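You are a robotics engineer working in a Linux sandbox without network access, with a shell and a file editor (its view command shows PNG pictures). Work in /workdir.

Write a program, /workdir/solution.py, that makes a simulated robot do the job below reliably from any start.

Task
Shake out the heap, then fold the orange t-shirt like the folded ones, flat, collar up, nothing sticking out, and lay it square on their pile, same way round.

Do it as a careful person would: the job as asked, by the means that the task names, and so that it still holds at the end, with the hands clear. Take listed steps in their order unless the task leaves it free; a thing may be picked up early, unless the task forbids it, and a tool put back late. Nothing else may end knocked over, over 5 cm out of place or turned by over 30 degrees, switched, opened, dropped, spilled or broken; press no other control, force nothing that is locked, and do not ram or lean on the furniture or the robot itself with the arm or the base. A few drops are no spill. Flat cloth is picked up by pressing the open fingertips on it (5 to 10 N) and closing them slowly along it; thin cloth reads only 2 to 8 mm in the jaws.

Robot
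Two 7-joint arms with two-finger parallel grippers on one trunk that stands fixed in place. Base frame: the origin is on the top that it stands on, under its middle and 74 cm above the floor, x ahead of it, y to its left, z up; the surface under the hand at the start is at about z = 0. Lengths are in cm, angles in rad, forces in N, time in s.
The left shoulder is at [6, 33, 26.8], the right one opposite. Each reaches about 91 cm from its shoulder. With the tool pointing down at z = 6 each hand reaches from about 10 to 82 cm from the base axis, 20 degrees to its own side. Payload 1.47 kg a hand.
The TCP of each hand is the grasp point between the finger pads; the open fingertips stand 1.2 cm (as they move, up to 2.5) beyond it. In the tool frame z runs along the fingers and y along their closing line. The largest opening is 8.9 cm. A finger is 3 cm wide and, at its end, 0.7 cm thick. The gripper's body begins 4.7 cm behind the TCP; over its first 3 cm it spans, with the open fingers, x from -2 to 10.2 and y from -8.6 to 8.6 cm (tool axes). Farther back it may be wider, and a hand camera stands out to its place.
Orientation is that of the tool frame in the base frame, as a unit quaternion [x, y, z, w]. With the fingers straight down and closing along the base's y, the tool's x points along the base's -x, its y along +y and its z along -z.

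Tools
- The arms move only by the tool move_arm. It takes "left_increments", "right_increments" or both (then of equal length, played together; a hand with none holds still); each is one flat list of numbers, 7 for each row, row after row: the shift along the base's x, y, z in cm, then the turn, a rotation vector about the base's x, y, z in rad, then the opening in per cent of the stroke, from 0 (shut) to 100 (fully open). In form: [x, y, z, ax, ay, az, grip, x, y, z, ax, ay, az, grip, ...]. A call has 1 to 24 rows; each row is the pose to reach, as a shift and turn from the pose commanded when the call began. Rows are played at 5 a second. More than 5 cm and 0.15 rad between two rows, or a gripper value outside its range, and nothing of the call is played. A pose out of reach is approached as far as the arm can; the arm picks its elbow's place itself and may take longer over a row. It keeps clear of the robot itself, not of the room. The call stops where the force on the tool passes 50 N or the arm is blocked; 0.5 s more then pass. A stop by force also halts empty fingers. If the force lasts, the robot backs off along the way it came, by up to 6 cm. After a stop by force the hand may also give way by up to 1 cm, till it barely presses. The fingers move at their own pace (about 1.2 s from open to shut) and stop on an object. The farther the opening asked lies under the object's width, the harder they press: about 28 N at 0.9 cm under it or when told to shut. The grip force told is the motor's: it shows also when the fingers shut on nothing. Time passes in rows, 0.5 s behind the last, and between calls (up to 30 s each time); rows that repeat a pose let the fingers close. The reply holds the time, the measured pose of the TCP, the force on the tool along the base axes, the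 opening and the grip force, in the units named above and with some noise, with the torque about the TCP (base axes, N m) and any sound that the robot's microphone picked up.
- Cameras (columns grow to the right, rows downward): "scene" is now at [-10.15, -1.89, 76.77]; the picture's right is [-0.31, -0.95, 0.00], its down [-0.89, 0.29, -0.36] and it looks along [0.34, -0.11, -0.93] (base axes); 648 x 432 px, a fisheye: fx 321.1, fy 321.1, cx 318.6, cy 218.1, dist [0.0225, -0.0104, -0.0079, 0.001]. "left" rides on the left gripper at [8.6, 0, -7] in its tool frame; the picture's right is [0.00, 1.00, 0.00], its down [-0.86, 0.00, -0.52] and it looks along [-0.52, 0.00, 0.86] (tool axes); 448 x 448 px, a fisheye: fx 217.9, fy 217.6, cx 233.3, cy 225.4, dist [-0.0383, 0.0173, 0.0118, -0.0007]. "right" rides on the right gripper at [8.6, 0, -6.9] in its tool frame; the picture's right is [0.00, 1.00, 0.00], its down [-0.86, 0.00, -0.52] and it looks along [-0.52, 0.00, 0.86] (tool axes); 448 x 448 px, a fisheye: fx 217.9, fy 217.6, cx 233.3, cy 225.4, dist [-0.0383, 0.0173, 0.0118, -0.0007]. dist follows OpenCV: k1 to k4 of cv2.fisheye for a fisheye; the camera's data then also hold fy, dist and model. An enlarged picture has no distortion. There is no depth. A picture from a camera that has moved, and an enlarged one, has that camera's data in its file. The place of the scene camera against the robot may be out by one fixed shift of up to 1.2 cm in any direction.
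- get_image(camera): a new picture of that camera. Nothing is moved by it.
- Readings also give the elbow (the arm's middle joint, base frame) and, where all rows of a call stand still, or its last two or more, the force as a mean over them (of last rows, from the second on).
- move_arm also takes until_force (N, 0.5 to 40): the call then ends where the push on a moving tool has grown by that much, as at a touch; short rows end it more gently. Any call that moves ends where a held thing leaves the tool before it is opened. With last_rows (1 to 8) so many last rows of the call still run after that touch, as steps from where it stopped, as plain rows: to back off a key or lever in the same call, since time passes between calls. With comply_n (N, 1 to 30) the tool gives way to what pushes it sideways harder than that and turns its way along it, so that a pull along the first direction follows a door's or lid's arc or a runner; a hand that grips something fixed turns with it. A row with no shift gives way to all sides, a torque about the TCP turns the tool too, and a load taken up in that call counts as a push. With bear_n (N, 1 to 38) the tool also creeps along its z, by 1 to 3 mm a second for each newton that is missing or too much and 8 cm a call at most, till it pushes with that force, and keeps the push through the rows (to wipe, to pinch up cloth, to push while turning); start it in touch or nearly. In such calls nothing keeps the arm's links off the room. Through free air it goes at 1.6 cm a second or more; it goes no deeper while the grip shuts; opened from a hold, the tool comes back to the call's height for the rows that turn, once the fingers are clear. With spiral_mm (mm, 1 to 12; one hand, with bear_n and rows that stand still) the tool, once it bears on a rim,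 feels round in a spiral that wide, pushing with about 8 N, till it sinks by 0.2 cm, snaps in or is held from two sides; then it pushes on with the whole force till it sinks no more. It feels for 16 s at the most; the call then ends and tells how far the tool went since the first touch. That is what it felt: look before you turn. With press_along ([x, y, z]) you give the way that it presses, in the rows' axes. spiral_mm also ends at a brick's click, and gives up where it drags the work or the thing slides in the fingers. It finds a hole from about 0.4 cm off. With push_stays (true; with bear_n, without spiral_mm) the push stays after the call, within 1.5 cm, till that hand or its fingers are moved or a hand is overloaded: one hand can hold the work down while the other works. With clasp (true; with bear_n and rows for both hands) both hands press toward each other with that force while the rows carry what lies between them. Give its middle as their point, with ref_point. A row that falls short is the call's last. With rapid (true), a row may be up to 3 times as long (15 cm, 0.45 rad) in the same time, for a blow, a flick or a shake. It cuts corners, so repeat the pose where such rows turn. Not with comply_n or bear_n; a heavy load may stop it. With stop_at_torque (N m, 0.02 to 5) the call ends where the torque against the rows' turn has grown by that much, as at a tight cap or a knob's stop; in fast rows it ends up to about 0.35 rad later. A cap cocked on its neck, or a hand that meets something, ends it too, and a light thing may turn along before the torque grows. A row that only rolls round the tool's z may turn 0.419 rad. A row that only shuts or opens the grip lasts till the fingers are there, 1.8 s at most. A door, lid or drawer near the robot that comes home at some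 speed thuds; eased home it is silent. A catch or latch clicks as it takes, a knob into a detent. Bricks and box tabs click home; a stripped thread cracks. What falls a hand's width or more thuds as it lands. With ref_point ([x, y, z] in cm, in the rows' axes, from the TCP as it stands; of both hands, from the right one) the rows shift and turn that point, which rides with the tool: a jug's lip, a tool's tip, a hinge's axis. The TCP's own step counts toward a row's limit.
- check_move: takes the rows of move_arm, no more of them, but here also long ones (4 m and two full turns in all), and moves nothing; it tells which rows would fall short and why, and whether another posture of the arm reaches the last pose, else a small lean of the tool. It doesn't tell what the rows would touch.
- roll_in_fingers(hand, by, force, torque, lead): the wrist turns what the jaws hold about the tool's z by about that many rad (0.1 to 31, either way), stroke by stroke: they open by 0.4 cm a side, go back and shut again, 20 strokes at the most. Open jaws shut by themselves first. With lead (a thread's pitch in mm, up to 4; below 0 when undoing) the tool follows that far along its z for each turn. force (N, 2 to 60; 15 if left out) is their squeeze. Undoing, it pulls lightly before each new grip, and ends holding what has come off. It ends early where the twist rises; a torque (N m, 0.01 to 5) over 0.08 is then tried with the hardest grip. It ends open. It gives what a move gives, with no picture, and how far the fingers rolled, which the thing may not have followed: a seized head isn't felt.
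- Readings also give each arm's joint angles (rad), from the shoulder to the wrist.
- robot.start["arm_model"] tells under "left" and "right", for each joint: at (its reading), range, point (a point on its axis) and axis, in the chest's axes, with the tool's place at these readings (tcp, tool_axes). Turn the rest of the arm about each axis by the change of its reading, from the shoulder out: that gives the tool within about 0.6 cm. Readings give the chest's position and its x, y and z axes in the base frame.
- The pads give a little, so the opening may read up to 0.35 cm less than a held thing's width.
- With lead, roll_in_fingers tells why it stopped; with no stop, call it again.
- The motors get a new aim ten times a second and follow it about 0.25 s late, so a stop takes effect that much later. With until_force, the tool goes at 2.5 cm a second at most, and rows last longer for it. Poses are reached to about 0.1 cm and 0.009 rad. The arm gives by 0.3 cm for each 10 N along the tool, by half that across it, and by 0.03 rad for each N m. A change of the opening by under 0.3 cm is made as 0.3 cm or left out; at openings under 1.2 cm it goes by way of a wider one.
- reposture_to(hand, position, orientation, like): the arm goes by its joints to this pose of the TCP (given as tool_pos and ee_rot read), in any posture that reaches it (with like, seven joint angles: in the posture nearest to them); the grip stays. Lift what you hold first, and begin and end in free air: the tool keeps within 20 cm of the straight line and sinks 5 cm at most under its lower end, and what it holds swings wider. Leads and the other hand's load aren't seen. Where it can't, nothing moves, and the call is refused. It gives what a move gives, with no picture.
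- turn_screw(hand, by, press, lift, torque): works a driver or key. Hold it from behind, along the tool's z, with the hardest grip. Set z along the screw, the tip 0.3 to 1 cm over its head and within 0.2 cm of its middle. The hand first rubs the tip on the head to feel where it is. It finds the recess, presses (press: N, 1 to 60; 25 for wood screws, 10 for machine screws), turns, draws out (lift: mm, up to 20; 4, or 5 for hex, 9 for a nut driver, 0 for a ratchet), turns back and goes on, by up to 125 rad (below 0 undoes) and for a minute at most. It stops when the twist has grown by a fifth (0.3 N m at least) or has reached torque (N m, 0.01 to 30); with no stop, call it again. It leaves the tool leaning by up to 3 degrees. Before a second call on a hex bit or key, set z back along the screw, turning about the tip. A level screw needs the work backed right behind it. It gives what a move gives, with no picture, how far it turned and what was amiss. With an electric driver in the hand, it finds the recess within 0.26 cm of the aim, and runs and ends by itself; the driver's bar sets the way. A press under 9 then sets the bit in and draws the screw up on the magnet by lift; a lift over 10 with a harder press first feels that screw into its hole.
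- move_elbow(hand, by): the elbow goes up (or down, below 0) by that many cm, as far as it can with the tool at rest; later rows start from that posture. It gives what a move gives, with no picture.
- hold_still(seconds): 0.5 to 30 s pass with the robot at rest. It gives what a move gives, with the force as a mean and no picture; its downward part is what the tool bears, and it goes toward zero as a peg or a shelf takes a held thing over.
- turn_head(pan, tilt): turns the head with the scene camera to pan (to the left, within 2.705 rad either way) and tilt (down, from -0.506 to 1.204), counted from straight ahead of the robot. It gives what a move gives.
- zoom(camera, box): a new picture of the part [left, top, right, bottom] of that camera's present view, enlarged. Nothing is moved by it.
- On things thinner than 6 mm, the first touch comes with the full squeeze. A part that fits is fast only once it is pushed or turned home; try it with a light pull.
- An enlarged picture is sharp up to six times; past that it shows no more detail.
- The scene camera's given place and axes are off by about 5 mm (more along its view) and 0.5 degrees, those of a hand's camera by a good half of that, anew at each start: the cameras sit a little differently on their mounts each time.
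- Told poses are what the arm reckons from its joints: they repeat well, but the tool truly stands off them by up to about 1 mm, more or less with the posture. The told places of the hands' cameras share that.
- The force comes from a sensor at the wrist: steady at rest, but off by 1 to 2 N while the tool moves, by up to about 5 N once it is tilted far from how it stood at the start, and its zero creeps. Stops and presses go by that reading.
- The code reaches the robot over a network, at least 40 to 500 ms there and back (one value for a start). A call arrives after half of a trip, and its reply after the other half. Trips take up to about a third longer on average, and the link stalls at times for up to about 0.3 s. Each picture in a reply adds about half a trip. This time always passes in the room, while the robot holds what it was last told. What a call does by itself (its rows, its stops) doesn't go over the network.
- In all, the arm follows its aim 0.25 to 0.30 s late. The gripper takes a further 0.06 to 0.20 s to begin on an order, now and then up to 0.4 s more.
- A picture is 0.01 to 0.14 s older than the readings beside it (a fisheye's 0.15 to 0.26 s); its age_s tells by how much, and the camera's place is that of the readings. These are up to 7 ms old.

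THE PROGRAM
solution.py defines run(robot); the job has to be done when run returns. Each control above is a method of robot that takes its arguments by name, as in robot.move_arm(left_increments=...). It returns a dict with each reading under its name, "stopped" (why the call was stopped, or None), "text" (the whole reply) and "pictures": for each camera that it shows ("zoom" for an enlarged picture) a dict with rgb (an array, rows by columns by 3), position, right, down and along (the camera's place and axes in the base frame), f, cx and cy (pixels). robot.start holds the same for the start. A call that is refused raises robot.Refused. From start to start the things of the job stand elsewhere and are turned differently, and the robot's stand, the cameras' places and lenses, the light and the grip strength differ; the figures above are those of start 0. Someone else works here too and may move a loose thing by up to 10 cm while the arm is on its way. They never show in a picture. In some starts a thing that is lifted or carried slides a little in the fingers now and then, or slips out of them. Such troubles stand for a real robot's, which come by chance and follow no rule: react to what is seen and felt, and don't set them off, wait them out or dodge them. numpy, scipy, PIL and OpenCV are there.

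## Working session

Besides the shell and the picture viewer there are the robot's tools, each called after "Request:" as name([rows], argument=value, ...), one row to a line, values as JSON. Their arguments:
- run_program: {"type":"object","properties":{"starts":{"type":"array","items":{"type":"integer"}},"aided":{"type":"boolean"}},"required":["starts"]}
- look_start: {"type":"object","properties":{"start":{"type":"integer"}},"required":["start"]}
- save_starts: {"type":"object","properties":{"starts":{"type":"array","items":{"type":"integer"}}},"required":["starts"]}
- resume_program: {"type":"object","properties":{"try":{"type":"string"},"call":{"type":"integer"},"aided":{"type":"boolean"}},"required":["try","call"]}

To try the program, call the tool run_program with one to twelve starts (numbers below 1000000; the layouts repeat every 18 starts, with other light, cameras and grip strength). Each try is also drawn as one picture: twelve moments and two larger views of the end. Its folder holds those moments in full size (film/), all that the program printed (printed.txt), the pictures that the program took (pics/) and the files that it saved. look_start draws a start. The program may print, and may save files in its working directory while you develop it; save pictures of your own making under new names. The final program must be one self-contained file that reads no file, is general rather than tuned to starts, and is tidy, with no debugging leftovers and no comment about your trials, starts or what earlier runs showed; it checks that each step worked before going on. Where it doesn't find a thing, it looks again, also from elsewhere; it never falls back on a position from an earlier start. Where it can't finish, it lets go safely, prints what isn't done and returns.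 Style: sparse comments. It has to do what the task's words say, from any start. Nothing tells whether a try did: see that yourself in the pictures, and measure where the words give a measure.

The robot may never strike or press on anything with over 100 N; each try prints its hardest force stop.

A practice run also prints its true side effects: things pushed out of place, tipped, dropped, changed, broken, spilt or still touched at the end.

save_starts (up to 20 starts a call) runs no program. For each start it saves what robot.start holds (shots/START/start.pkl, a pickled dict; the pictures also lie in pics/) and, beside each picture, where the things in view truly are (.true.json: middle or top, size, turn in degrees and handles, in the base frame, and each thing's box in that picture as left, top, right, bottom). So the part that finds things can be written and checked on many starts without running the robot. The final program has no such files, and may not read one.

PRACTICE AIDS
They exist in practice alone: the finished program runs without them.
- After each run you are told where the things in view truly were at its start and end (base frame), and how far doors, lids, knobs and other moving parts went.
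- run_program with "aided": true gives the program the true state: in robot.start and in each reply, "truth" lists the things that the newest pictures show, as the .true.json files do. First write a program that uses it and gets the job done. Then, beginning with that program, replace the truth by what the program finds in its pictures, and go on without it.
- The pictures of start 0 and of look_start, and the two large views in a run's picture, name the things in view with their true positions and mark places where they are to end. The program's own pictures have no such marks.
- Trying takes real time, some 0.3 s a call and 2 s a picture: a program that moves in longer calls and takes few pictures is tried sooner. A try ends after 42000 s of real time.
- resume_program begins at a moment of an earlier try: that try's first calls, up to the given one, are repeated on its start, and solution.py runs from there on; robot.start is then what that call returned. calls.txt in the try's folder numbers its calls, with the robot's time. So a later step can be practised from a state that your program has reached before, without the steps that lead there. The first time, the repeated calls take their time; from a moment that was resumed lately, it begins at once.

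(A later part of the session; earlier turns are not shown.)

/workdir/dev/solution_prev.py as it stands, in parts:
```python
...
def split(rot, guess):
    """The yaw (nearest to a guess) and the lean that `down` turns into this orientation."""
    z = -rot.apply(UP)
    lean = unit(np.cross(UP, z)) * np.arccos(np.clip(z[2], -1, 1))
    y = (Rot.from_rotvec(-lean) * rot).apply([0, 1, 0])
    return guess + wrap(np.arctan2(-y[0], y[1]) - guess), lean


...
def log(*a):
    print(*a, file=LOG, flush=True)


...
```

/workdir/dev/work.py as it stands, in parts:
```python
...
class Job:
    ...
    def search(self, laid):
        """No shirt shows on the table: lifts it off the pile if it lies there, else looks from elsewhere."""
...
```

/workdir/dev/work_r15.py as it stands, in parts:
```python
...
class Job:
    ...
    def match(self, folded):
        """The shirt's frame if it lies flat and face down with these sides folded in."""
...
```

```bash
cd /workdir; cat > dev/story.py <<'EOF'
"""story.py ROUND [starts]: one line per step"""
import sys,glob,re
for d in sorted(glob.glob(f'/workdir/runs/{int(sys.argv[1]):03d}_*start*')):
    s=d.split('start')[-1]
    if len(sys.argv)>2 and s not in sys.argv[2].split(','): continue
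    print('==',s,int(s)%18); cur=''
    for l in open(d+'/log.txt'):
        l=l.rstrip()
        if l.startswith('look '):
            print(cur); m=re.search(r"'lies_open': ([\d.]+)",l); cur=' '.join(l.split()[1:3])+(' o'+m[1] if m else '')
        elif l.startswith('match'):
            m=re.match(r'match (\(.*?\)) \[.*?\] (\S+) hem (\S+) off (\S+) over (\S+) sleeve (\S+) bare (\S+) ease (\S+) warp (.*)',l)
            cur+=f' M{m[1]} t{m[2]} h{m[3][0]} off{m[4]} ov{float(m[5]):.0f} sl{m[6]} b{m[7]} e{m[8]} w{m[9]}' if float(m[4])<0.25 and int(cur.split()[1])>900 else ''
        elif l.startswith('hanging'): cur+=' hang'+l.split()[1]+('P' if float(l.split()[3])>0.025 else '')
        elif l.startswith(('span','RETRY','DONE','TIME','on pile','packet','depth','Trace')): cur+=' | '+l
        elif l.startswith('end'): cur+=' '+re.search(r"'top_z': [\d.]+",l)[0]
    print(cur)
EOF
python3 dev/story.py 20 | cut -c1-260
```

```text
== 325 1

1 300 o0.17 hang55.0
2 459 o0.25 hang26.9 | span 43.2 hem
3 1090 o0.6 M() t0.09 h4 off0.17 ov13 sl6.8 b0.04 e0.0 w[1.01 0.03] hang44.3P | span 28.4 hem
4 1706 o0.9 M() t-0.02 h2 off0.0 ov0 sl2.7 b0.014 e0.0 w[0.96 0.04]
5 1399 o0.74 M(1,) t0.01 h2 off0.0 ov0 sl6.5 b0.009 e1 w[0.98 0.03]
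6 1012 o0.54 M(1, -1) t-0.01 h2 off0.0 ov0 sl6.8 b0.015 e1 w[1.   0.02]
7 517 o0.28 | packet [27.1  0.9] -0.03 [21.6 24.4] bulge 0.5 dent 0.3 spot [-0.2  5.2] D 17.3
8 526 o0.28 | packet [42.9 -0.9] -0.32 [21.4 25. ] bulge 0.7 dent 0.4 spot [-0.4  5.6] D 18.0 | depth 6.8 | on pile [-0.5 -0.3] -0.02 beyond [1.  0.4] | packet [43.  40.4] -0.12 [21.4 22.6] bulge 0.8 dent 0.5 spot [0.1 4.7] D 16.0 | DONE 8 6315 'top_z': 8.2
== 328 4

1 309 o0.17 hang52.9
2 526 o0.27 hang37.8 | span 42.0 None
3 1158 o0.62 M() t2.91 h2 off0.04 ov66 sl1.5 b0.029 e0.0 w[1.   0.07] hang41.8 | span 41.5 None
4 1375 o0.71 M() t3.7 h2 off0.21 ov56 sl-2.3 b0.129 e0.0 w[0.91 0.07] hang33.2 | span 40.3 None
5 1150 o0.61 M() t3.51 h2 off0.16 ov40 sl3.7 b0.038 e0.0 w[ 1.04 -0.05] hang47.5P | span 30.7 hem
6 1256 o0.66 M() t-0.0 h4 off0.15 ov1 sl-2.2 b0.153 e0.0 w[ 0.89 -0.  ] hang41.2
7 672 o0.35 hang28.1 | span 54.5 None
8 1146 o0.6 M() t3.68 h2 off0.03 ov4 sl-1.7 b0.062 e0.0 w[ 1.02 -0.03] hang41.3 | span 34.7 None
9 1576 o0.83 M() t-0.35 h2 off0.21 ov0 sl7.4 b0.05 e0.0 w[ 0.94 -0.  ] hang41.0P | span 29.5 hem
10 1634 o0.85 M() t0.04 h3 off0.04 ov0 sl4.2 b0.018 e0.0 w[0.93 0.06] hang51.2 | span 29.4 shoulders
11 1778 o0.94 M() t-0.01 h1 off0.0 ov0 sl4.4 b0.001 e0.0 w[ 0.97 -0.  ]
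12 1397 o0.74 M(1,) t0.02 h1 off0.0 ov0 sl4.4 b0.003 e1 w[ 1.01 -0.01]
13 962 o0.53 M(1, -1) t-0.01 h1 off0.0 ov0 sl7.4 b0.009 e1 w[0.97 0.  ]
14 525 o0.28 | packet [24.7  0.2] 0.03 [20.9 25.3] bulge 0.3 dent 0.5 spot [-1.5  7.6] D 20.3
15 538 o0.28 | packet [39.7 -1.5] -0.3 [20.8 26. ] bulge 0.3 dent 0.2 spot [-1.3  8. ] D 21.0 hang58.3
16 586 o0.32 hang30.8P | span 52.6 None
17 1239 o0.66 M() t2.61 h0 off0.03 ov1 sl2.8 b0.035 e0.0 w[1.01 0.  ] hang44.4 | span 32.5 hem
18 1471 o0.82 M() t0.38 h2 off0.0 ov0 sl3.8 b0.015 e0.0 w[0.93 0.05] hang46.3P | span 31.8 hem
19 1697 o0.9 M() t0.04 h2 off0.0 ov0 sl3.8 b0.001 e0.0 w[ 0.97 -0.03]
20 1333 o0.72 M(1,) t0.08 h2 off0.0 ov0 sl5.1 b0.001 e1 w[ 0.98 -0.01]
21 986 o0.53 M(1, -1) t0.02 h2 off0.0 ov0 sl6.7 b0.007 e1 w[ 1.01 -0.  ]
22 487 o0.27 | TIME
== 330 6

1 306 o0.17 hang55.0
2 540 o0.28 hang33.4P | span 40.8 None
3 757 o0.39 hang43.0P | span 28.4 hem
4 1611 o0.85 M() t-0.35 h2 off0.0 ov0 sl1.5 b0.012 e0.0 w[ 0.91 -0.  ] hang48.6 | span 28.5 shoulders
5 1818 o0.96 M() t-0.34 h2 off0.0 ov0 sl5.4 b0.003 e0.0 w[ 0.96 -0.01]
6 1437 o0.76 M(-1,) t-0.35 h2 off0.0 ov0 sl6.3 b0.005 e1 w[0.99 0.  ]
7 997 o0.54 M(-1, 1) t-0.35 h2 off0.0 ov0 sl7.0 b0.014 e1 w[0.99 0.  ]
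8 500 o0.28 | packet [29.3  0.6] -0.34 [21.4 24.1] bulge 0.5 dent 0.3 spot [0.3 5.5] D 17.6
9 502 o0.27 | packet [43.9 -4.1] -0.31 [20.9 24.8] bulge 0.6 dent 0.4 spot [0.2 5.9] D 18.3 | depth 6.7 | on pile [-0.4 -0.2] 0.09 beyond [0.6 0.2] | packet [46.6 29.7] 0.1 [20.9 22.7] bulge 0.9 dent 0.5 spot [0.1 4.3] D 15.6 | DONE 9 6637 'top_z': 7.8
== 334 10

1 332 o0.16 hang43.5
2 594 o0.32 hang49.0 | span 37.0 None
3 1384 o0.77 M() t-0.12 h2 off0.14 ov1 sl-0.1 b0.04 e0.0 w[ 0.95 -0.05] hang32.0 | span 45.2 None
4 905 o0.48 M() t0.69 h1 off0.03 ov14 sl-4.5 b0.027 e0.0 w[1.01 0.03] hang43.9P | span 32.3 hem
5 1411 o0.75 hang49.3
6 583 o0.32 hang25.4P | span 33.9 None
7 780 o0.43 hang50.0 | span 39.2 None
8 1469 o0.81 hang50.9 | span 30.7 hem
9 1650 o0.89 M() t3.12 h2 off0.0 ov0 sl3.5 b0.013 e0.0 w[ 0.9  -0.03] hang41.4P | span 25.9 shoulders
10 1696 o0.92 M() t3.17 h2 off0.0 ov0 sl3.9 b0.008 e0.0 w[ 0.94 -0.03]
11 1393 o0.76 M(1,) t3.21 h2 off0.0 ov0 sl6.1 b0.008 e1 w[ 0.97 -0.02]
12 1023 o0.56 M(1, -1) t3.18 h2 off0.0 ov0 sl6.7 b0.008 e1 w[ 1.01 -0.  ]
13 509 o0.28 | packet [45.5 -1.6] -3.1 [21.6 23.1] bulge 1.7 dent 0.4 spot [0.8 4.4] D 15.9
14 511 o0.28 | packet [43.6 -7. ] -0.26 [21.3 24.8] bulge 0.8 dent 0.6 spot [0.2 6.1] D 18.5 | depth 6.6 | on pile [-1.2 -1.5] 0.08 beyond [1.5 2.3] | packet [38.  36.2] -0.0 [21.2 24.4] bulge 1.2 dent 0.9 spot [0.3 3.3] D 15.5
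15 False o0.27 hang36.9
16 408 o0.22 hang58.8
17 570 o0.34 hang25.4P | span 33.3 None
18 795 o0.44 hang33.4P | span 55.5 None
19 1219 o0.68 M() t2.63 h2 off0.03 ov28 sl0.3 b0.062 e0.0 w[1. 0.] hang42.9 | span 33.9 None
20 1472 o0.8 | TIME
== 343 1

1 291 o0.17 hang57.0
2 445 o0.24 hang37.8
3 616 o0.33 hang39.5P | span 41.4 None
4 1531 o0.88 hang49.9 | span 39.9 None
5 1487 o0.82 hang47.7 | span 31.5 hem
6 1649 o0.89 M() t3.15 h2 off0.0 ov0 sl2.6 b0.018 e0.0 w[ 0.94 -0.  ] hang40.7P | span 29.1 shoulders
7 1722 o0.95 M() t3.16 h2 off0.0 ov0 sl5.1 b0.01 e0.0 w[ 0.93 -0.03] hang47.7 | span 32.2 hem
8 1692 o0.93 M() t3.13 h2 off0.0 ov0 sl3.7 b0.015 e0.0 w[0.95 0.  ]
9 1346 o0.74 M(1,) t3.15 h2 off0.0 ov0 sl4.3 b0.016 e1 w[ 0.96 -0.  ]
10 960 o0.53 M(1, -1) t3.14 h2 off0.0 ov0 sl7.6 b0.01 e1 w[ 0.96 -0.01]
11 463 o0.26 | packet [45.9 -1.7] -3.13 [20.6 22.2] bulge 1.6 dent 0.3 spot [0.3 3.7] D 14.8
12 486 o0.26 | packet [47.  -8.6] -0.07 [20.3 24.2] bulge 0.5 dent 0.3 spot [0.2 5.9] D 18.0 | depth 5.7 | on pile [-0.6 -0.7] -0.02 beyond [0.6 0.8] | packet [42.1 40.7] -0.11 [20.5 23.2] bulge 0.9 dent 0.7 spot [0.  4.7] D 16.3 | DONE 12 8636 'top_z': 7.6
== 346 4

1 293 o0.17 hang56.0
2 448 o0.25 hang59.4
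3 569 o0.33 hang28.3 | span 54.7 None
4 1148 o0.64 M() t2.64 h1 off0.01 ov0 sl4.7 b0.041 e0.0 w[ 0.95 -0.05] hang43.6P | span 34.4 None
5 1462 o0.82 M() t0.35 h4 off0.14 ov3 sl3.3 b0.044 e0.0 w[0.91 0.07] hang47.0 | span 32.0 hem
6 1452 o0.85 M() t3.09 h2 off0.06 ov1 sl2.4 b0.031 e0.0 w[ 0.93 -0.02] hang39.1P | span 30.4 shoulders
7 1547 o0.87 M() t3.1 h4 off0.04 ov0 sl1.2 b0.028 e0.0 w[0.92 0.01] hang47.6 | span 32.2 hem
8 1579 o0.9 M() t3.14 h2 off0.0 ov0 sl2.8 b0.004 e0.25 w[ 0.94 -0.01]
9 1261 o0.73 M(1,) t3.19 h2 off0.0 ov0 sl4.8 b0.007 e1 w[0.96 0.01]
10 943 o0.55 M(1, -1) t3.16 h2 off0.0 ov0 sl6.7 b0.015 e1 w[1.01 0.02]
11 462 o0.27 | packet [44.2 -1.3] -3.12 [21.4 21.6] bulge 0.4 dent 0.5 spot [0.8 3. ] D 13.8
12 489 o0.27 | packet [40.5 -5.8] -0.27 [21.2 24.2] bulge 0.3 dent 0.5 spot [0.6 5.4] D 17.5 | depth 6.3 | on pile [-0.5 -0.6] -0.04 beyond [0.8 0.7] | packet [36.7 44.7] -0.1 [21.5 22.9] bulge 0.9 dent 0.5 spot [1.1 4.6] D 16.0 | DONE 12 8997 'top_z': 7.6
== 348 6

1 308 o0.17 hang57.3
2 459 o0.24 hang30.9P | span 40.9 None
3 782 o0.41 hang29.7 | span 46.8 None
4 1080 o0.55 hang49.3 | span 31.5 hem
5 1400 o0.74 M() t3.18 h4 off0.08 ov0 sl-2.6 b0.087 e0.0 w[ 0.94 -0.02] hang49.1
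6 712 o0.37 hang21.4 | span 50.2 None
7 794 o0.41 hang34.5 | span 50.4 None
8 1264 o0.67 M() t3.64 h1 off0.13 ov28 sl-2.4 b0.212 e0.0 w[0.99 0.  ] hang44.4P | span 40.8 hem
9 1312 o0.69 hang29.2P | span 45.6 None
10 1174 o0.61 hang47.8P | span 38.1 None
11 1611 o0.85 hang49.0P | span 31.6 hem
12 1585 o0.83 M() t-0.39 h2 off0.13 ov5 sl4.2 b0.025 e0.0 w[0.85 0.01] hang49.9 | span 33.2 shoulders
13 1769 o0.91 M() t-0.3 h2 off0.06 ov0 sl6.1 b0.021 e0.0 w[ 0.96 -0.03]
14 1396 o0.72 M(-1,) t-0.32 h2 off0.01 ov0 sl6.9 b0.015 e1 w[0.98 0.01]
15 996 o0.52 M(-1, 1) t-0.31 h2 off0.02 ov0 sl6.7 b0.023 e1 w[ 1.01 -0.  ]
16 485 o0.27 | packet [31.2 -0.5] -0.31 [21.5 23.4] bulge 0.5 dent 0.2 spot [-0.5  4.9] D 16.6
17 479 o0.26 | packet [43.4 -4.1] -0.27 [21.2 24.2] bulge 0.4 dent 0.2 spot [-0.3  5.6] D 17.7 | depth 6.1 | on pile [-1.  -1.7] 0.11 beyond [1.2 2.5] | packet [45.7 30.2] 0.12 [20.9 24.4] bulge 0.9 dent 1.0 spot [-0.6  3.1] D 15.3
18 False o0.27 hang32.4
19 375 o0.2 hang53.7
20 606 o0.31 | TIME
== 352 10

1 340 o0.16 hang41.3
2 586 o0.31 hang48.0 | span 36.7 None
3 1448 o0.8 M() t-0.15 h2 off0.1 ov0 sl-0.4 b0.041 e0.0 w[ 0.93 -0.05] hang42.0P | span 31.3 hem
4 1490 o0.79 hang41.2 | span 45.6 None
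5 1323 o0.71 M() t-0.04 h2 off0.04 ov0 sl6.8 b0.033 e0.0 w[ 0.94 -0.01] hang44.6P | span 32.2 hem
6 1678 o0.89 M() t-0.08 h3 off0.0 ov0 sl3.7 b0.008 e0.0 w[ 0.96 -0.  ]
7 1340 o0.72 M(-1,) t-0.1 h3 off0.0 ov0 sl4.1 b0.008 e1 w[0.98 0.01]
8 973 o0.53 M(-1, 1) t-0.06 h3 off0.0 ov0 sl7.2 b0.014 e1 w[0.98 0.01]
9 507 o0.28 | packet [23.4  0.7] -0.06 [21.4 24.5] bulge 0.4 dent 0.6 spot [0.4 5.9] D 18.1
10 512 o0.27 | packet [42.2 -2.3] -0.31 [21.1 25.2] bulge 0.3 dent 0.6 spot [0.4 6.3] D 18.9 | depth 6.8 | on pile [-0.7 -0.2] 0.13 beyond [0.7 0.5] | packet [38.9 35.5] 0.03 [20.7 22.3] bulge 1.1 dent 0.4 spot [0.5 5.3] D 16.4
11 False o0.27 hang36.4
12 338 o0.2 hang59.4
13 541 o0.28 hang24.9 | span 52.0 None
14 1057 o0.55 M() t2.66 h2 off0.05 ov20 sl1.9 b0.024 e0.0 w[ 0.99 -0.04] hang33.1 | span 51.0 None
15 1344 o0.71 M() t-0.04 h2 off0.0 ov1 sl7.6 b0.006 e0.0 w[ 0.97 -0.03] hang46.6P | span 32.8 hem
16 1736 o0.93 M() t-0.07 h2 off0.0 ov0 sl3.1 b0.01 e0.0 w[ 0.97 -0.03]
17 1411 o0.76 M(-1,) t-0.1 h2 off0.0 ov0 sl5.1 b0.009 e1 w[ 1.   -0.01]
18 999 o0.55 M(-1, 1) t-0.07 h2 off0.0 ov0 sl7.1 b0.018 e1 w[ 0.98 -0.04]
19 516 o0.28 | packet [23.5  0.2] -0.03 [21.4 24.5] bulge 1.2 dent 0.4 spot [1.  6.1] D 18.4
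20 522 o0.28 | packet [41.4 -3. ] -0.28 [21.  25.2] bulge 0.7 dent 0.4 spot [0.9 6.8] D 19.4 | depth 6.4 | on pile [-0.3 -0.5] 0.0 beyond [0.5 0.6] | packet [38.5 35.2] -0.1 [20.4 23. ] bulge 0.7 dent 0.5 spot [1.  5.4] D 16.9 | DONE 20 13350 'top_z': 7.5
== 361 1

1 295 o0.17 hang53.9
2 494 o0.27 hang36.6 | span 43.0 None
3 1258 o0.66 hang43.4P | span 37.3 None
4 1566 o0.85 hang49.5P | span 30.0 hem
5 1546 o0.81 M() t-0.02 h2 off0.02 ov0 sl2.5 b0.036 e0.0 w[ 0.89 -0.03] hang49.2 | span 36.2 shoulders
6 1785 o0.95 M() t-0.05 h3 off0.0 ov2 sl7.5 b0.002 e0.0 w[0.96 0.02]
7 1415 o0.75 M(-1,) t-0.07 h2 off0.0 ov0 sl7.3 b0.003 e1 w[ 0.98 -0.01]
8 976 o0.52 M(-1, 1) t-0.04 h2 off0.0 ov0 sl7.2 b0.012 e1 w[ 0.98 -0.  ]
9 498 o0.27 | packet [27.2  1.4] -0.08 [21.5 24. ] bulge 0.8 dent 0.7 spot [0.4 5.8] D 17.8
10 511 o0.28 | packet [43.2 -0.8] -0.39 [21.  24.6] bulge 0.6 dent 0.5 spot [-0.1  6.1] D 18.4 | depth 6.2 | on pile [0.1 0.2] 0.11 beyond [0.4 0.4] | packet [43.5 39.5] 0.02 [21.  22.4] bulge 1.0 dent 0.6 spot [0.3 4.5] D 15.7 | DONE 10 7682 'top_z': 8.6
== 364 4

1 300 o0.17 hang54.7
2 495 o0.26 hang34.2P | span 39.3 None
3 659 o0.35 hang28.1 | span 47.8 None
4 1094 o0.6 M() t2.59 h2 off0.23 ov59 sl-3.0 b0.197 e0.0 w[ 0.93 -0.04] hang45.5 | span 30.4 hem
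5 1486 o0.85 M() t3.14 h2 off0.0 ov0 sl3.0 b0.022 e0.0 w[ 0.92 -0.05] hang37.9P | span 31.7 shoulders
6 1695 o0.93 M() t3.11 h3 off0.05 ov0 sl4.0 b0.018 e0.0 w[ 0.95 -0.02]
7 1390 o0.76 M(1,) t3.13 h3 off0.02 ov0 sl5.3 b0.024 e1 w[ 1.   -0.05]
8 1020 o0.57 M(1, -1) t3.12 h3 off0.02 ov0 sl6.4 b0.026 e1 w[ 1.03 -0.04]
9 523 o0.29 | packet [40.3 -1. ] -3.17 [22.7 22.9] bulge 1.6 dent 0.6 spot [-1.1  4.3] D 15.8
10 525 o0.28 | packet [41.6 -6.8] -0.17 [22.  24.9] bulge 1.0 dent 1.0 spot [-1.2  6.6] D 19.0 | depth 6.8 | on pile [-0.2  0.6] 0.06 beyond [1.1 0.8] | packet [38.2 44.5] 0.01 [22.5 22.4] bulge 1.4 dent 0.7 spot [-1.   5.2] D 16.4 | DONE 10 8024 'top_z': 8.6
== 366 6

1 324 o0.17 hang54.5
2 553 o0.27 | RETRY the fingers missed the cloth
3 575 o0.3 hang26.6 | span 36.1 None
4 707 o0.35 hang38.4P | span 35.3 None
5 1257 o0.64 M() t3.28 h0 off0.18 ov33 sl-3.5 b0.247 e0.0 w[0.96 0.11] hang34.9 | span 46.1 None
6 1270 o0.63 M() t3.54 h2 off0.24 ov11 sl2.8 b0.187 e0.0 w[ 1.04 -0.03] hang56.0P | span 32.5 hem
7 1368 o0.69 M() t-0.14 h3 off0.18 ov0 sl-3.6 b0.164 e0.0 w[ 0.97 -0.1 ] hang42.8
8 713 o0.35 hang22.8 | span 47.6 None
9 711 o0.35 hang36.4P | span 42.6 hem
10 1063 o0.54 hang44.1P | span 46.2 None
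11 1462 o0.73 M() t3.61 h1 off0.12 ov66 sl-2.0 b0.124 e0.0 w[0.91 0.11] hang35.1 | span 52.1 None
12 1474 o0.73 M() t3.13 h2 off0.17 ov85 sl-1.3 b0.127 e0.0 w[1.   0.01] hang28.3 | span 56.6 None
13 1160 o0.57 M() t3.67 h2 off0.16 ov31 sl-1.5 b0.206 e0.0 w[ 0.97 -0.  ] hang49.7P | span 29.3 hem
14 1326 o0.66 hang39.0
15 733 o0.36 hang34.2 | span 47.2 None
16 1458 o0.72 M() t3.7 h2 off0.18 ov77 sl-4.0 b0.17 e0.0 w[0.99 0.03] hang47.2P | span 34.5 None
17 1700 o0.85 M() t-0.41 h0 off0.22 ov3 sl4.9 b0.096 e0.0 w[1. 0.] hang42.6 | span 31.4 hem
18 1624 o0.8 M() t2.88 h2 off0.09 ov4 sl-1.2 b0.041 e0.0 w[ 0.97 -0.09] hang39.7P | span 37.9 shoulders
19 1610 o0.79 | TIME
== 370 10

1 329 o0.16 hang48.1
2 665 o0.35 hang45.3 | span 38.4 None
3 1527 o0.85 M() t-0.21 h4 off0.12 ov3 sl2.1 b0.028 e0.0 w[ 0.94 -0.05] hang45.9P | span 32.0 hem
4 1690 o0.92 M() t-0.1 h3 off0.02 ov0 sl3.2 b0.01 e0.0 w[0.96 0.04]
5 1341 o0.74 M(-1,) t-0.15 h3 off0.0 ov0 sl3.9 b0.009 e1 w[0.97 0.03]
6 952 o0.53 M(-1, 1) t-0.13 h3 off0.0 ov0 sl7.5 b0.018 e1 w[0.97 0.  ]
7 494 o0.27 | packet [22.   0.4] -0.11 [20.7 24.5] bulge 0.7 dent 0.3 spot [-0.4  6. ] D 18.3
8 501 o0.27 | packet [42.4 -3.5] -0.29 [20.6 25.1] bulge 0.9 dent 0.4 spot [-0.   6.4] D 19.0 | depth 6.8 | on pile [-0.8  0.4] -0.0 beyond [0.8 0.7] | packet [39.6 35.9] -0.09 [20.7 22.3] bulge 0.8 dent 0.5 spot [-0.   4.8] D 15.9 | DONE 8 6285 'top_z': 7.5
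```

```bash
cd /workdir; python3 dev/fin2.py 20 325,330,334,343,346,348,352,361,364,370 480; for s in 334 348 352 361 330; do grep -A9 "^depth" runs/020_start$s/log.txt | tail -0; sed -n '/^depth/,/^on pile/p' runs/020_start$s/log.txt | grep "move:\|spread\|stroke\|register" | head -9 | cut -c1-230; echo; done
```

```text
325 centre [-0.6  0.3] corners [[11.2, 9.8], [-10.3, 11.0], [-10.9, -10.9], [9.6, -10.4]] neck [ -1.4 -11.1] top 8.2 0.27
330 centre [-0.7  0.2] corners [[9.8, -9.7], [8.9, 11.2], [-12.2, 9.8], [-10.4, -11.1]] neck [  1.  -11.1] top 7.8 0.27
343 centre [-0.8  0.2] corners [[10.0, 9.5], [-10.9, 11.1], [-11.0, -10.5], [7.3, -12.0]] neck [ -1.4 -10.7] top 7.6 0.27
346 centre [-0.5 -0.2] corners [[11.1, 9.3], [-10.1, 11.0], [-10.7, -10.8], [8.0, -12.0]] neck [ -0.8 -11.4] top 7.6 0.27
352 centre [-0.4  0.2] corners [[10.0, 10.6], [-10.4, 11.1], [-10.9, -11.2], [9.4, -11.9]] neck [  0.9 -10.8] top 7.5 0.27
361 centre [0.2 0.9] corners [[8.9, -10.1], [10.0, 11.5], [-11.0, 10.5], [-9.7, -10.2]] neck [  1.4 -10.6] top 8.6 0.27
364 centre [-0.6  1.1] corners [[8.5, -8.4], [10.3, 11.2], [-12.3, 11.1], [-10.6, -10.1]] neck [ -0.9 -10.1] top 8.6 0.28
370 centre [-1.   0.8] corners [[9.7, 11.4], [-10.7, 11.5], [-11.3, -9.7], [8.4, -10.9]] neck [-1.7 -9.9] top 7.5 0.26
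register [0.4 0. ] 0.95 {'left': (array([0.4, 0. ]), 0.95), 'right': (array([0.6, 0.2]), 0.98)}
#177 move:move_arm t=354.6 (+3.2, real 117/9744) | l [51.9, -0.6, 27.8] F[0, 0, 0] o0.91 g26 j3=1.4 | r [47.6, -17.2, 27.8] F[1, 0, 0] o0.94 g24 j3=0.4  
#178 move:move_arm t=358.2 (+3.6, real 119/9863) | l [49.8, 42.1, 25.4] F[0, -1, 1] o0.88 g26 j3=0.8 | r [48.3, 25.2, 25.3] F[1, -1, 0] o0.94 g24 j3=1.9  
#179 move:move_arm t=361.3 (+3.1, real 111/9974) | l [32.8, 43.7, 8.5] F[1, 0, 1] o0.88 g26 j3=1.0 | r [31.2, 26.7, 8.8] F[0, 0, 0] o0.94 g22 j3=2.6  
#180 spread:move_arm t=364.4 (+3.1, real 108/10082) | l [32.7, 43.6, 16.0] F[1, 0, 0] o8.71 g0 j3=0.7 | r [31.1, 26.6, 16.2] F[0, 0, 0] o8.71 g0 j3=2.4  
#181 stroke:move_arm t=368.4 (+4.0, real 60/10142) | l [31.6, 43.8, 8.6] F[1, 0, 1] o0.24 g0 j3=0.9 | r [30.0, 26.9, 9.1] F[0, 0, 0] o0.24 g0 j3=2.6  
#182 stroke:move_arm t=369.8 (+1.4, real 52/10194) | l [31.6, 43.8, 8.3] F[1, 0, 1] o0.24 g0 j3=0.9 | r [30.1, 27.0, 8.6] F[0, 0, 1] o0.24 g0 j3=2.6  
#183 stroke:move_arm t=371.0 (+1.2, real 43/10236) | l [29.6, 43.9, 8.0] F[1, 0, 1] o0.24 g0 j3=0.9 | r [28.3, 27.3, 8.3] F[0, 0, 0] o0.24 g0 j3=2.6  
#184 stroke:move_arm t=371.8 (+0.8, real 30/10266) | l [29.6, 43.9, 12.0] F[1, 0, 1] o0.24 g0 j3=0.8 | r [28.1, 27.2, 12.3] F[0, 0, 0] o0.24 g0 j3=2.6  

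register [-0.2  0.2] 0.94 {'left': (array([-0.2,  0. ]), 0.94), 'right': (array([-0.4, -0.2]), 0.99)}
#220 move:move_arm t=441.1 (+2.5, real 102/11206) | l [51.0, 2.5, 27.7] F[0, -1, 0] o0.84 g19 j3=1.3 | r [46.4, -14.4, 27.6] F[0, 0, 0] o0.8 g21 j3=0.6  
#221 move:move_arm t=444.5 (+3.4, real 123/11329) | l [56.7, 37.5, 25.1] F[0, 0, 0] o0.84 g18 j3=0.9 | r [57.0, 20.2, 25.1] F[0, 0, 0] o0.8 g20 j3=2.1  
#222 move:move_arm t=447.4 (+2.9, real 105/11434) | l [39.6, 37.6, 8.5] F[0, 0, 1] o0.8 g17 j3=0.8 | r [39.7, 20.2, 8.8] F[0, 0, 0] o0.8 g20 j3=2.8  
#223 spread:move_arm t=454.8 (+7.4, real 234/11668) | l [39.6, 37.6, 15.9] F[0, 0, 0] o8.72 g0 j3=0.7 | r [39.7, 20.1, 16.4] F[0, 0, 0] o8.68 g0 j3=2.6  
#224 stroke:move_arm t=458.2 (+3.4, real 26/11694) | l [38.8, 37.5, 8.6] F[0, 0, 0] o0.28 g0 j3=0.9 | r [38.9, 20.1, 8.9] F[0, 0, 1] o0.15 g0 j3=2.7  
#225 stroke:move_arm t=459.6 (+1.4, real 41/11735) | l [38.7, 37.5, 8.3] F[0, 0, 1] o0.28 g0 j3=0.9 | r [38.9, 20.2, 8.6] F[0, 0, 1] o0.15 g0 j3=2.7  
#226 stroke:move_arm t=460.9 (+1.3, real 38/11773) | l [36.8, 37.5, 8.0] F[0, 0, 1] o0.28 g0 j3=0.9 | r [37.0, 20.3, 8.3] F[1, 0, 0] o0.15 g0 j3=2.7  
#227 stroke:move_arm t=461.7 (+0.8, real 24/11797) | l [36.8, 37.5, 12.0] F[0, 0, 1] o0.28 g0 j3=0.8 | r [36.9, 20.3, 12.2] F[0, 0, 0] o0.15 g0 j3=2.6  

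register [ 0.  -0.2] 0.94 {'left': (array([ 0.2, -0.2]), 0.91), 'right': (array([ 0. , -0.2]), 0.98)}
#123 move:move_arm t=235.2 (+3.3, real 190/7126) | l [50.5, 3.7, 27.9] F[0, 0, -1] o1.0 g18 j3=1.3 | r [45.4, -12.8, 27.9] F[0, 0, 0] o0.77 g19 j3=0.6  
#124 move:move_arm t=238.5 (+3.3, real 182/7308) | l [49.7, 41.9, 25.5] F[1, 0, -1] o1.0 g17 j3=0.3 | r [48.1, 25.0, 25.5] F[0, 0, 0] o0.77 g18 j3=1.9  
#125 move:move_arm t=241.6 (+3.1, real 175/7484) | l [32.6, 43.6, 8.5] F[1, 0, 0] o1.0 g17 j3=0.6 | r [30.6, 26.7, 8.7] F[0, 0, 0] o0.77 g18 j3=2.5  
#126 spread:move_arm t=244.4 (+2.8, real 108/7592) | l [32.6, 43.6, 15.9] F[0, 0, 0] o8.69 g0 j3=0.5 | r [30.7, 26.7, 16.3] F[0, 0, 0] o8.72 g0 j3=2.4  
#127 stroke:move_arm t=248.4 (+4.0, real 58/7650) | l [31.2, 43.7, 8.7] F[0, 0, 0] o0.0 g13 j3=0.6 | r [29.4, 26.9, 9.0] F[0, 0, 0] o0.36 g0 j3=2.6  
#128 stroke:move_arm t=249.8 (+1.4, real 65/7714) | l [31.2, 43.7, 8.2] F[0, 0, 1] o0.32 g0 j3=0.6 | r [29.5, 27.0, 8.6] F[0, 0, 0] o0.36 g0 j3=2.6  
#129 stroke:move_arm t=251.8 (+2.0, real 78/7792) | l [29.2, 43.9, 8.0] F[1, 0, 0] o0.15 g0 j3=0.6 | r [27.6, 27.4, 8.2] F[0, 0, 0] o0.36 g0 j3=2.6  
#130 stroke:move_arm t=252.8 (+1.0, real 38/7830) | l [29.2, 43.9, 12.0] F[0, 0, 0] o0.2 g0 j3=0.5 | r [27.6, 27.3, 12.3] F[0, 0, 0] o0.36 g0 j3=2.5  

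register [-0.4  0. ] 0.94 {'left': (array([-0.2, -0.2]), 0.94), 'right': (array([-0.4,  0. ]), 0.98)}
#123 move:move_arm t=250.6 (+3.3, real 241/6880) | l [51.3, 4.6, 28.2] F[0, -1, -1] o0.92 g20 j3=1.2 | r [45.0, -11.2, 28.1] F[0, 0, 0] o0.76 g15 j3=0.7  
#124 move:move_arm t=254.3 (+3.7, real 205/7085) | l [53.6, 46.9, 25.7] F[1, -1, -1] o0.88 g18 j3=0.1 | r [52.2, 30.1, 25.7] F[0, 0, 0] o0.76 g16 j3=2.1  
#125 move:move_arm t=257.4 (+3.1, real 188/7274) | l [36.3, 48.4, 8.8] F[0, 0, 0] o0.88 g18 j3=0.3 | r [34.8, 31.6, 9.1] F[0, 0, 0] o0.72 g15 j3=2.6  
#126 spread:move_arm t=260.3 (+2.9, real 116/7390) | l [36.3, 48.4, 16.2] F[0, -1, 0] o8.72 g0 j3=0.3 | r [34.9, 31.6, 16.6] F[0, 0, 0] o8.68 g0 j3=2.5  
#127 stroke:move_arm t=264.3 (+4.0, real 58/7448) | l [35.4, 48.4, 8.9] F[0, 0, 0] o0.24 g0 j3=0.4 | r [33.9, 31.7, 9.2] F[0, 0, 0] o0.24 g0 j3=2.7  
#128 stroke:move_arm t=265.8 (+1.5, real 74/7521) | l [35.4, 48.4, 8.4] F[0, 0, 0] o0.24 g0 j3=0.4 | r [34.0, 31.9, 8.7] F[0, 0, 0] o0.2 g0 j3=2.7  
#129 stroke:move_arm t=267.1 (+1.3, real 67/7589) | l [33.5, 48.5, 8.0] F[0, 0, 0] o0.24 g0 j3=0.4 | r [32.1, 32.2, 8.4] F[0, 0, 0] o0.24 g0 j3=2.6  
#130 stroke:move_arm t=268.1 (+1.0, real 49/7638) | l [33.5, 48.6, 12.0] F[0, 0, 0] o0.24 g0 j3=0.4 | r [32.1, 32.2, 12.4] F[0, 0, 0] o0.2 g0 j3=2.6  

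register [-0.2 -0.2] 0.93 {'left': (array([ 0. , -0.2]), 0.96), 'right': (array([-0.4, -0.2]), 0.98)}
#109 move:move_arm t=207.1 (+2.7, real 184/5879) | l [52.0, 1.9, 27.8] F[0, -1, -1] o0.88 g26 j3=1.4 | r [46.9, -14.4, 27.6] F[0, 0, 0] o0.76 g21 j3=0.6  
#110 move:move_arm t=210.6 (+3.5, real 185/6064) | l [56.3, 37.5, 25.2] F[0, -1, -1] o0.88 g26 j3=0.8 | r [56.7, 20.7, 25.2] F[0, 0, 0] o0.76 g20 j3=2.1  
#111 move:move_arm t=213.4 (+2.8, real 173/6237) | l [39.2, 37.3, 8.5] F[0, -1, 0] o0.88 g25 j3=0.8 | r [39.5, 20.3, 8.8] F[0, 0, 0] o0.71 g19 j3=2.8  
#112 spread:move_arm t=216.7 (+3.3, real 112/6350) | l [39.3, 37.2, 16.0] F[0, -1, 0] o8.72 g0 j3=0.7 | r [39.4, 20.3, 16.4] F[0, 0, 0] o8.72 g0 j3=2.7  
#113 stroke:move_arm t=219.9 (+3.2, real 26/6375) | l [38.1, 37.2, 8.6] F[0, 0, 1] o0.32 g0 j3=0.9 | r [38.3, 20.4, 9.0] F[0, 0, 0] o0.15 g0 j3=2.7  
#114 stroke:move_arm t=221.4 (+1.5, real 68/6443) | l [38.1, 37.2, 8.4] F[0, -1, 1] o0.32 g0 j3=0.9 | r [38.2, 20.5, 8.5] F[0, 0, 0] o0.15 g0 j3=2.7  
#115 stroke:move_arm t=222.7 (+1.3, real 75/6518) | l [36.1, 37.2, 8.1] F[0, -1, 0] o0.36 g1 j3=0.8 | r [36.4, 20.5, 8.3] F[0, 0, 0] o0.15 g0 j3=2.7  
#116 stroke:move_arm t=223.5 (+0.8, real 56/6574) | l [36.1, 37.2, 12.1] F[0, -1, 0] o0.36 g0 j3=0.8 | r [36.2, 20.5, 12.2] F[0, 0, 0] o0.15 g0 j3=2.6  
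```

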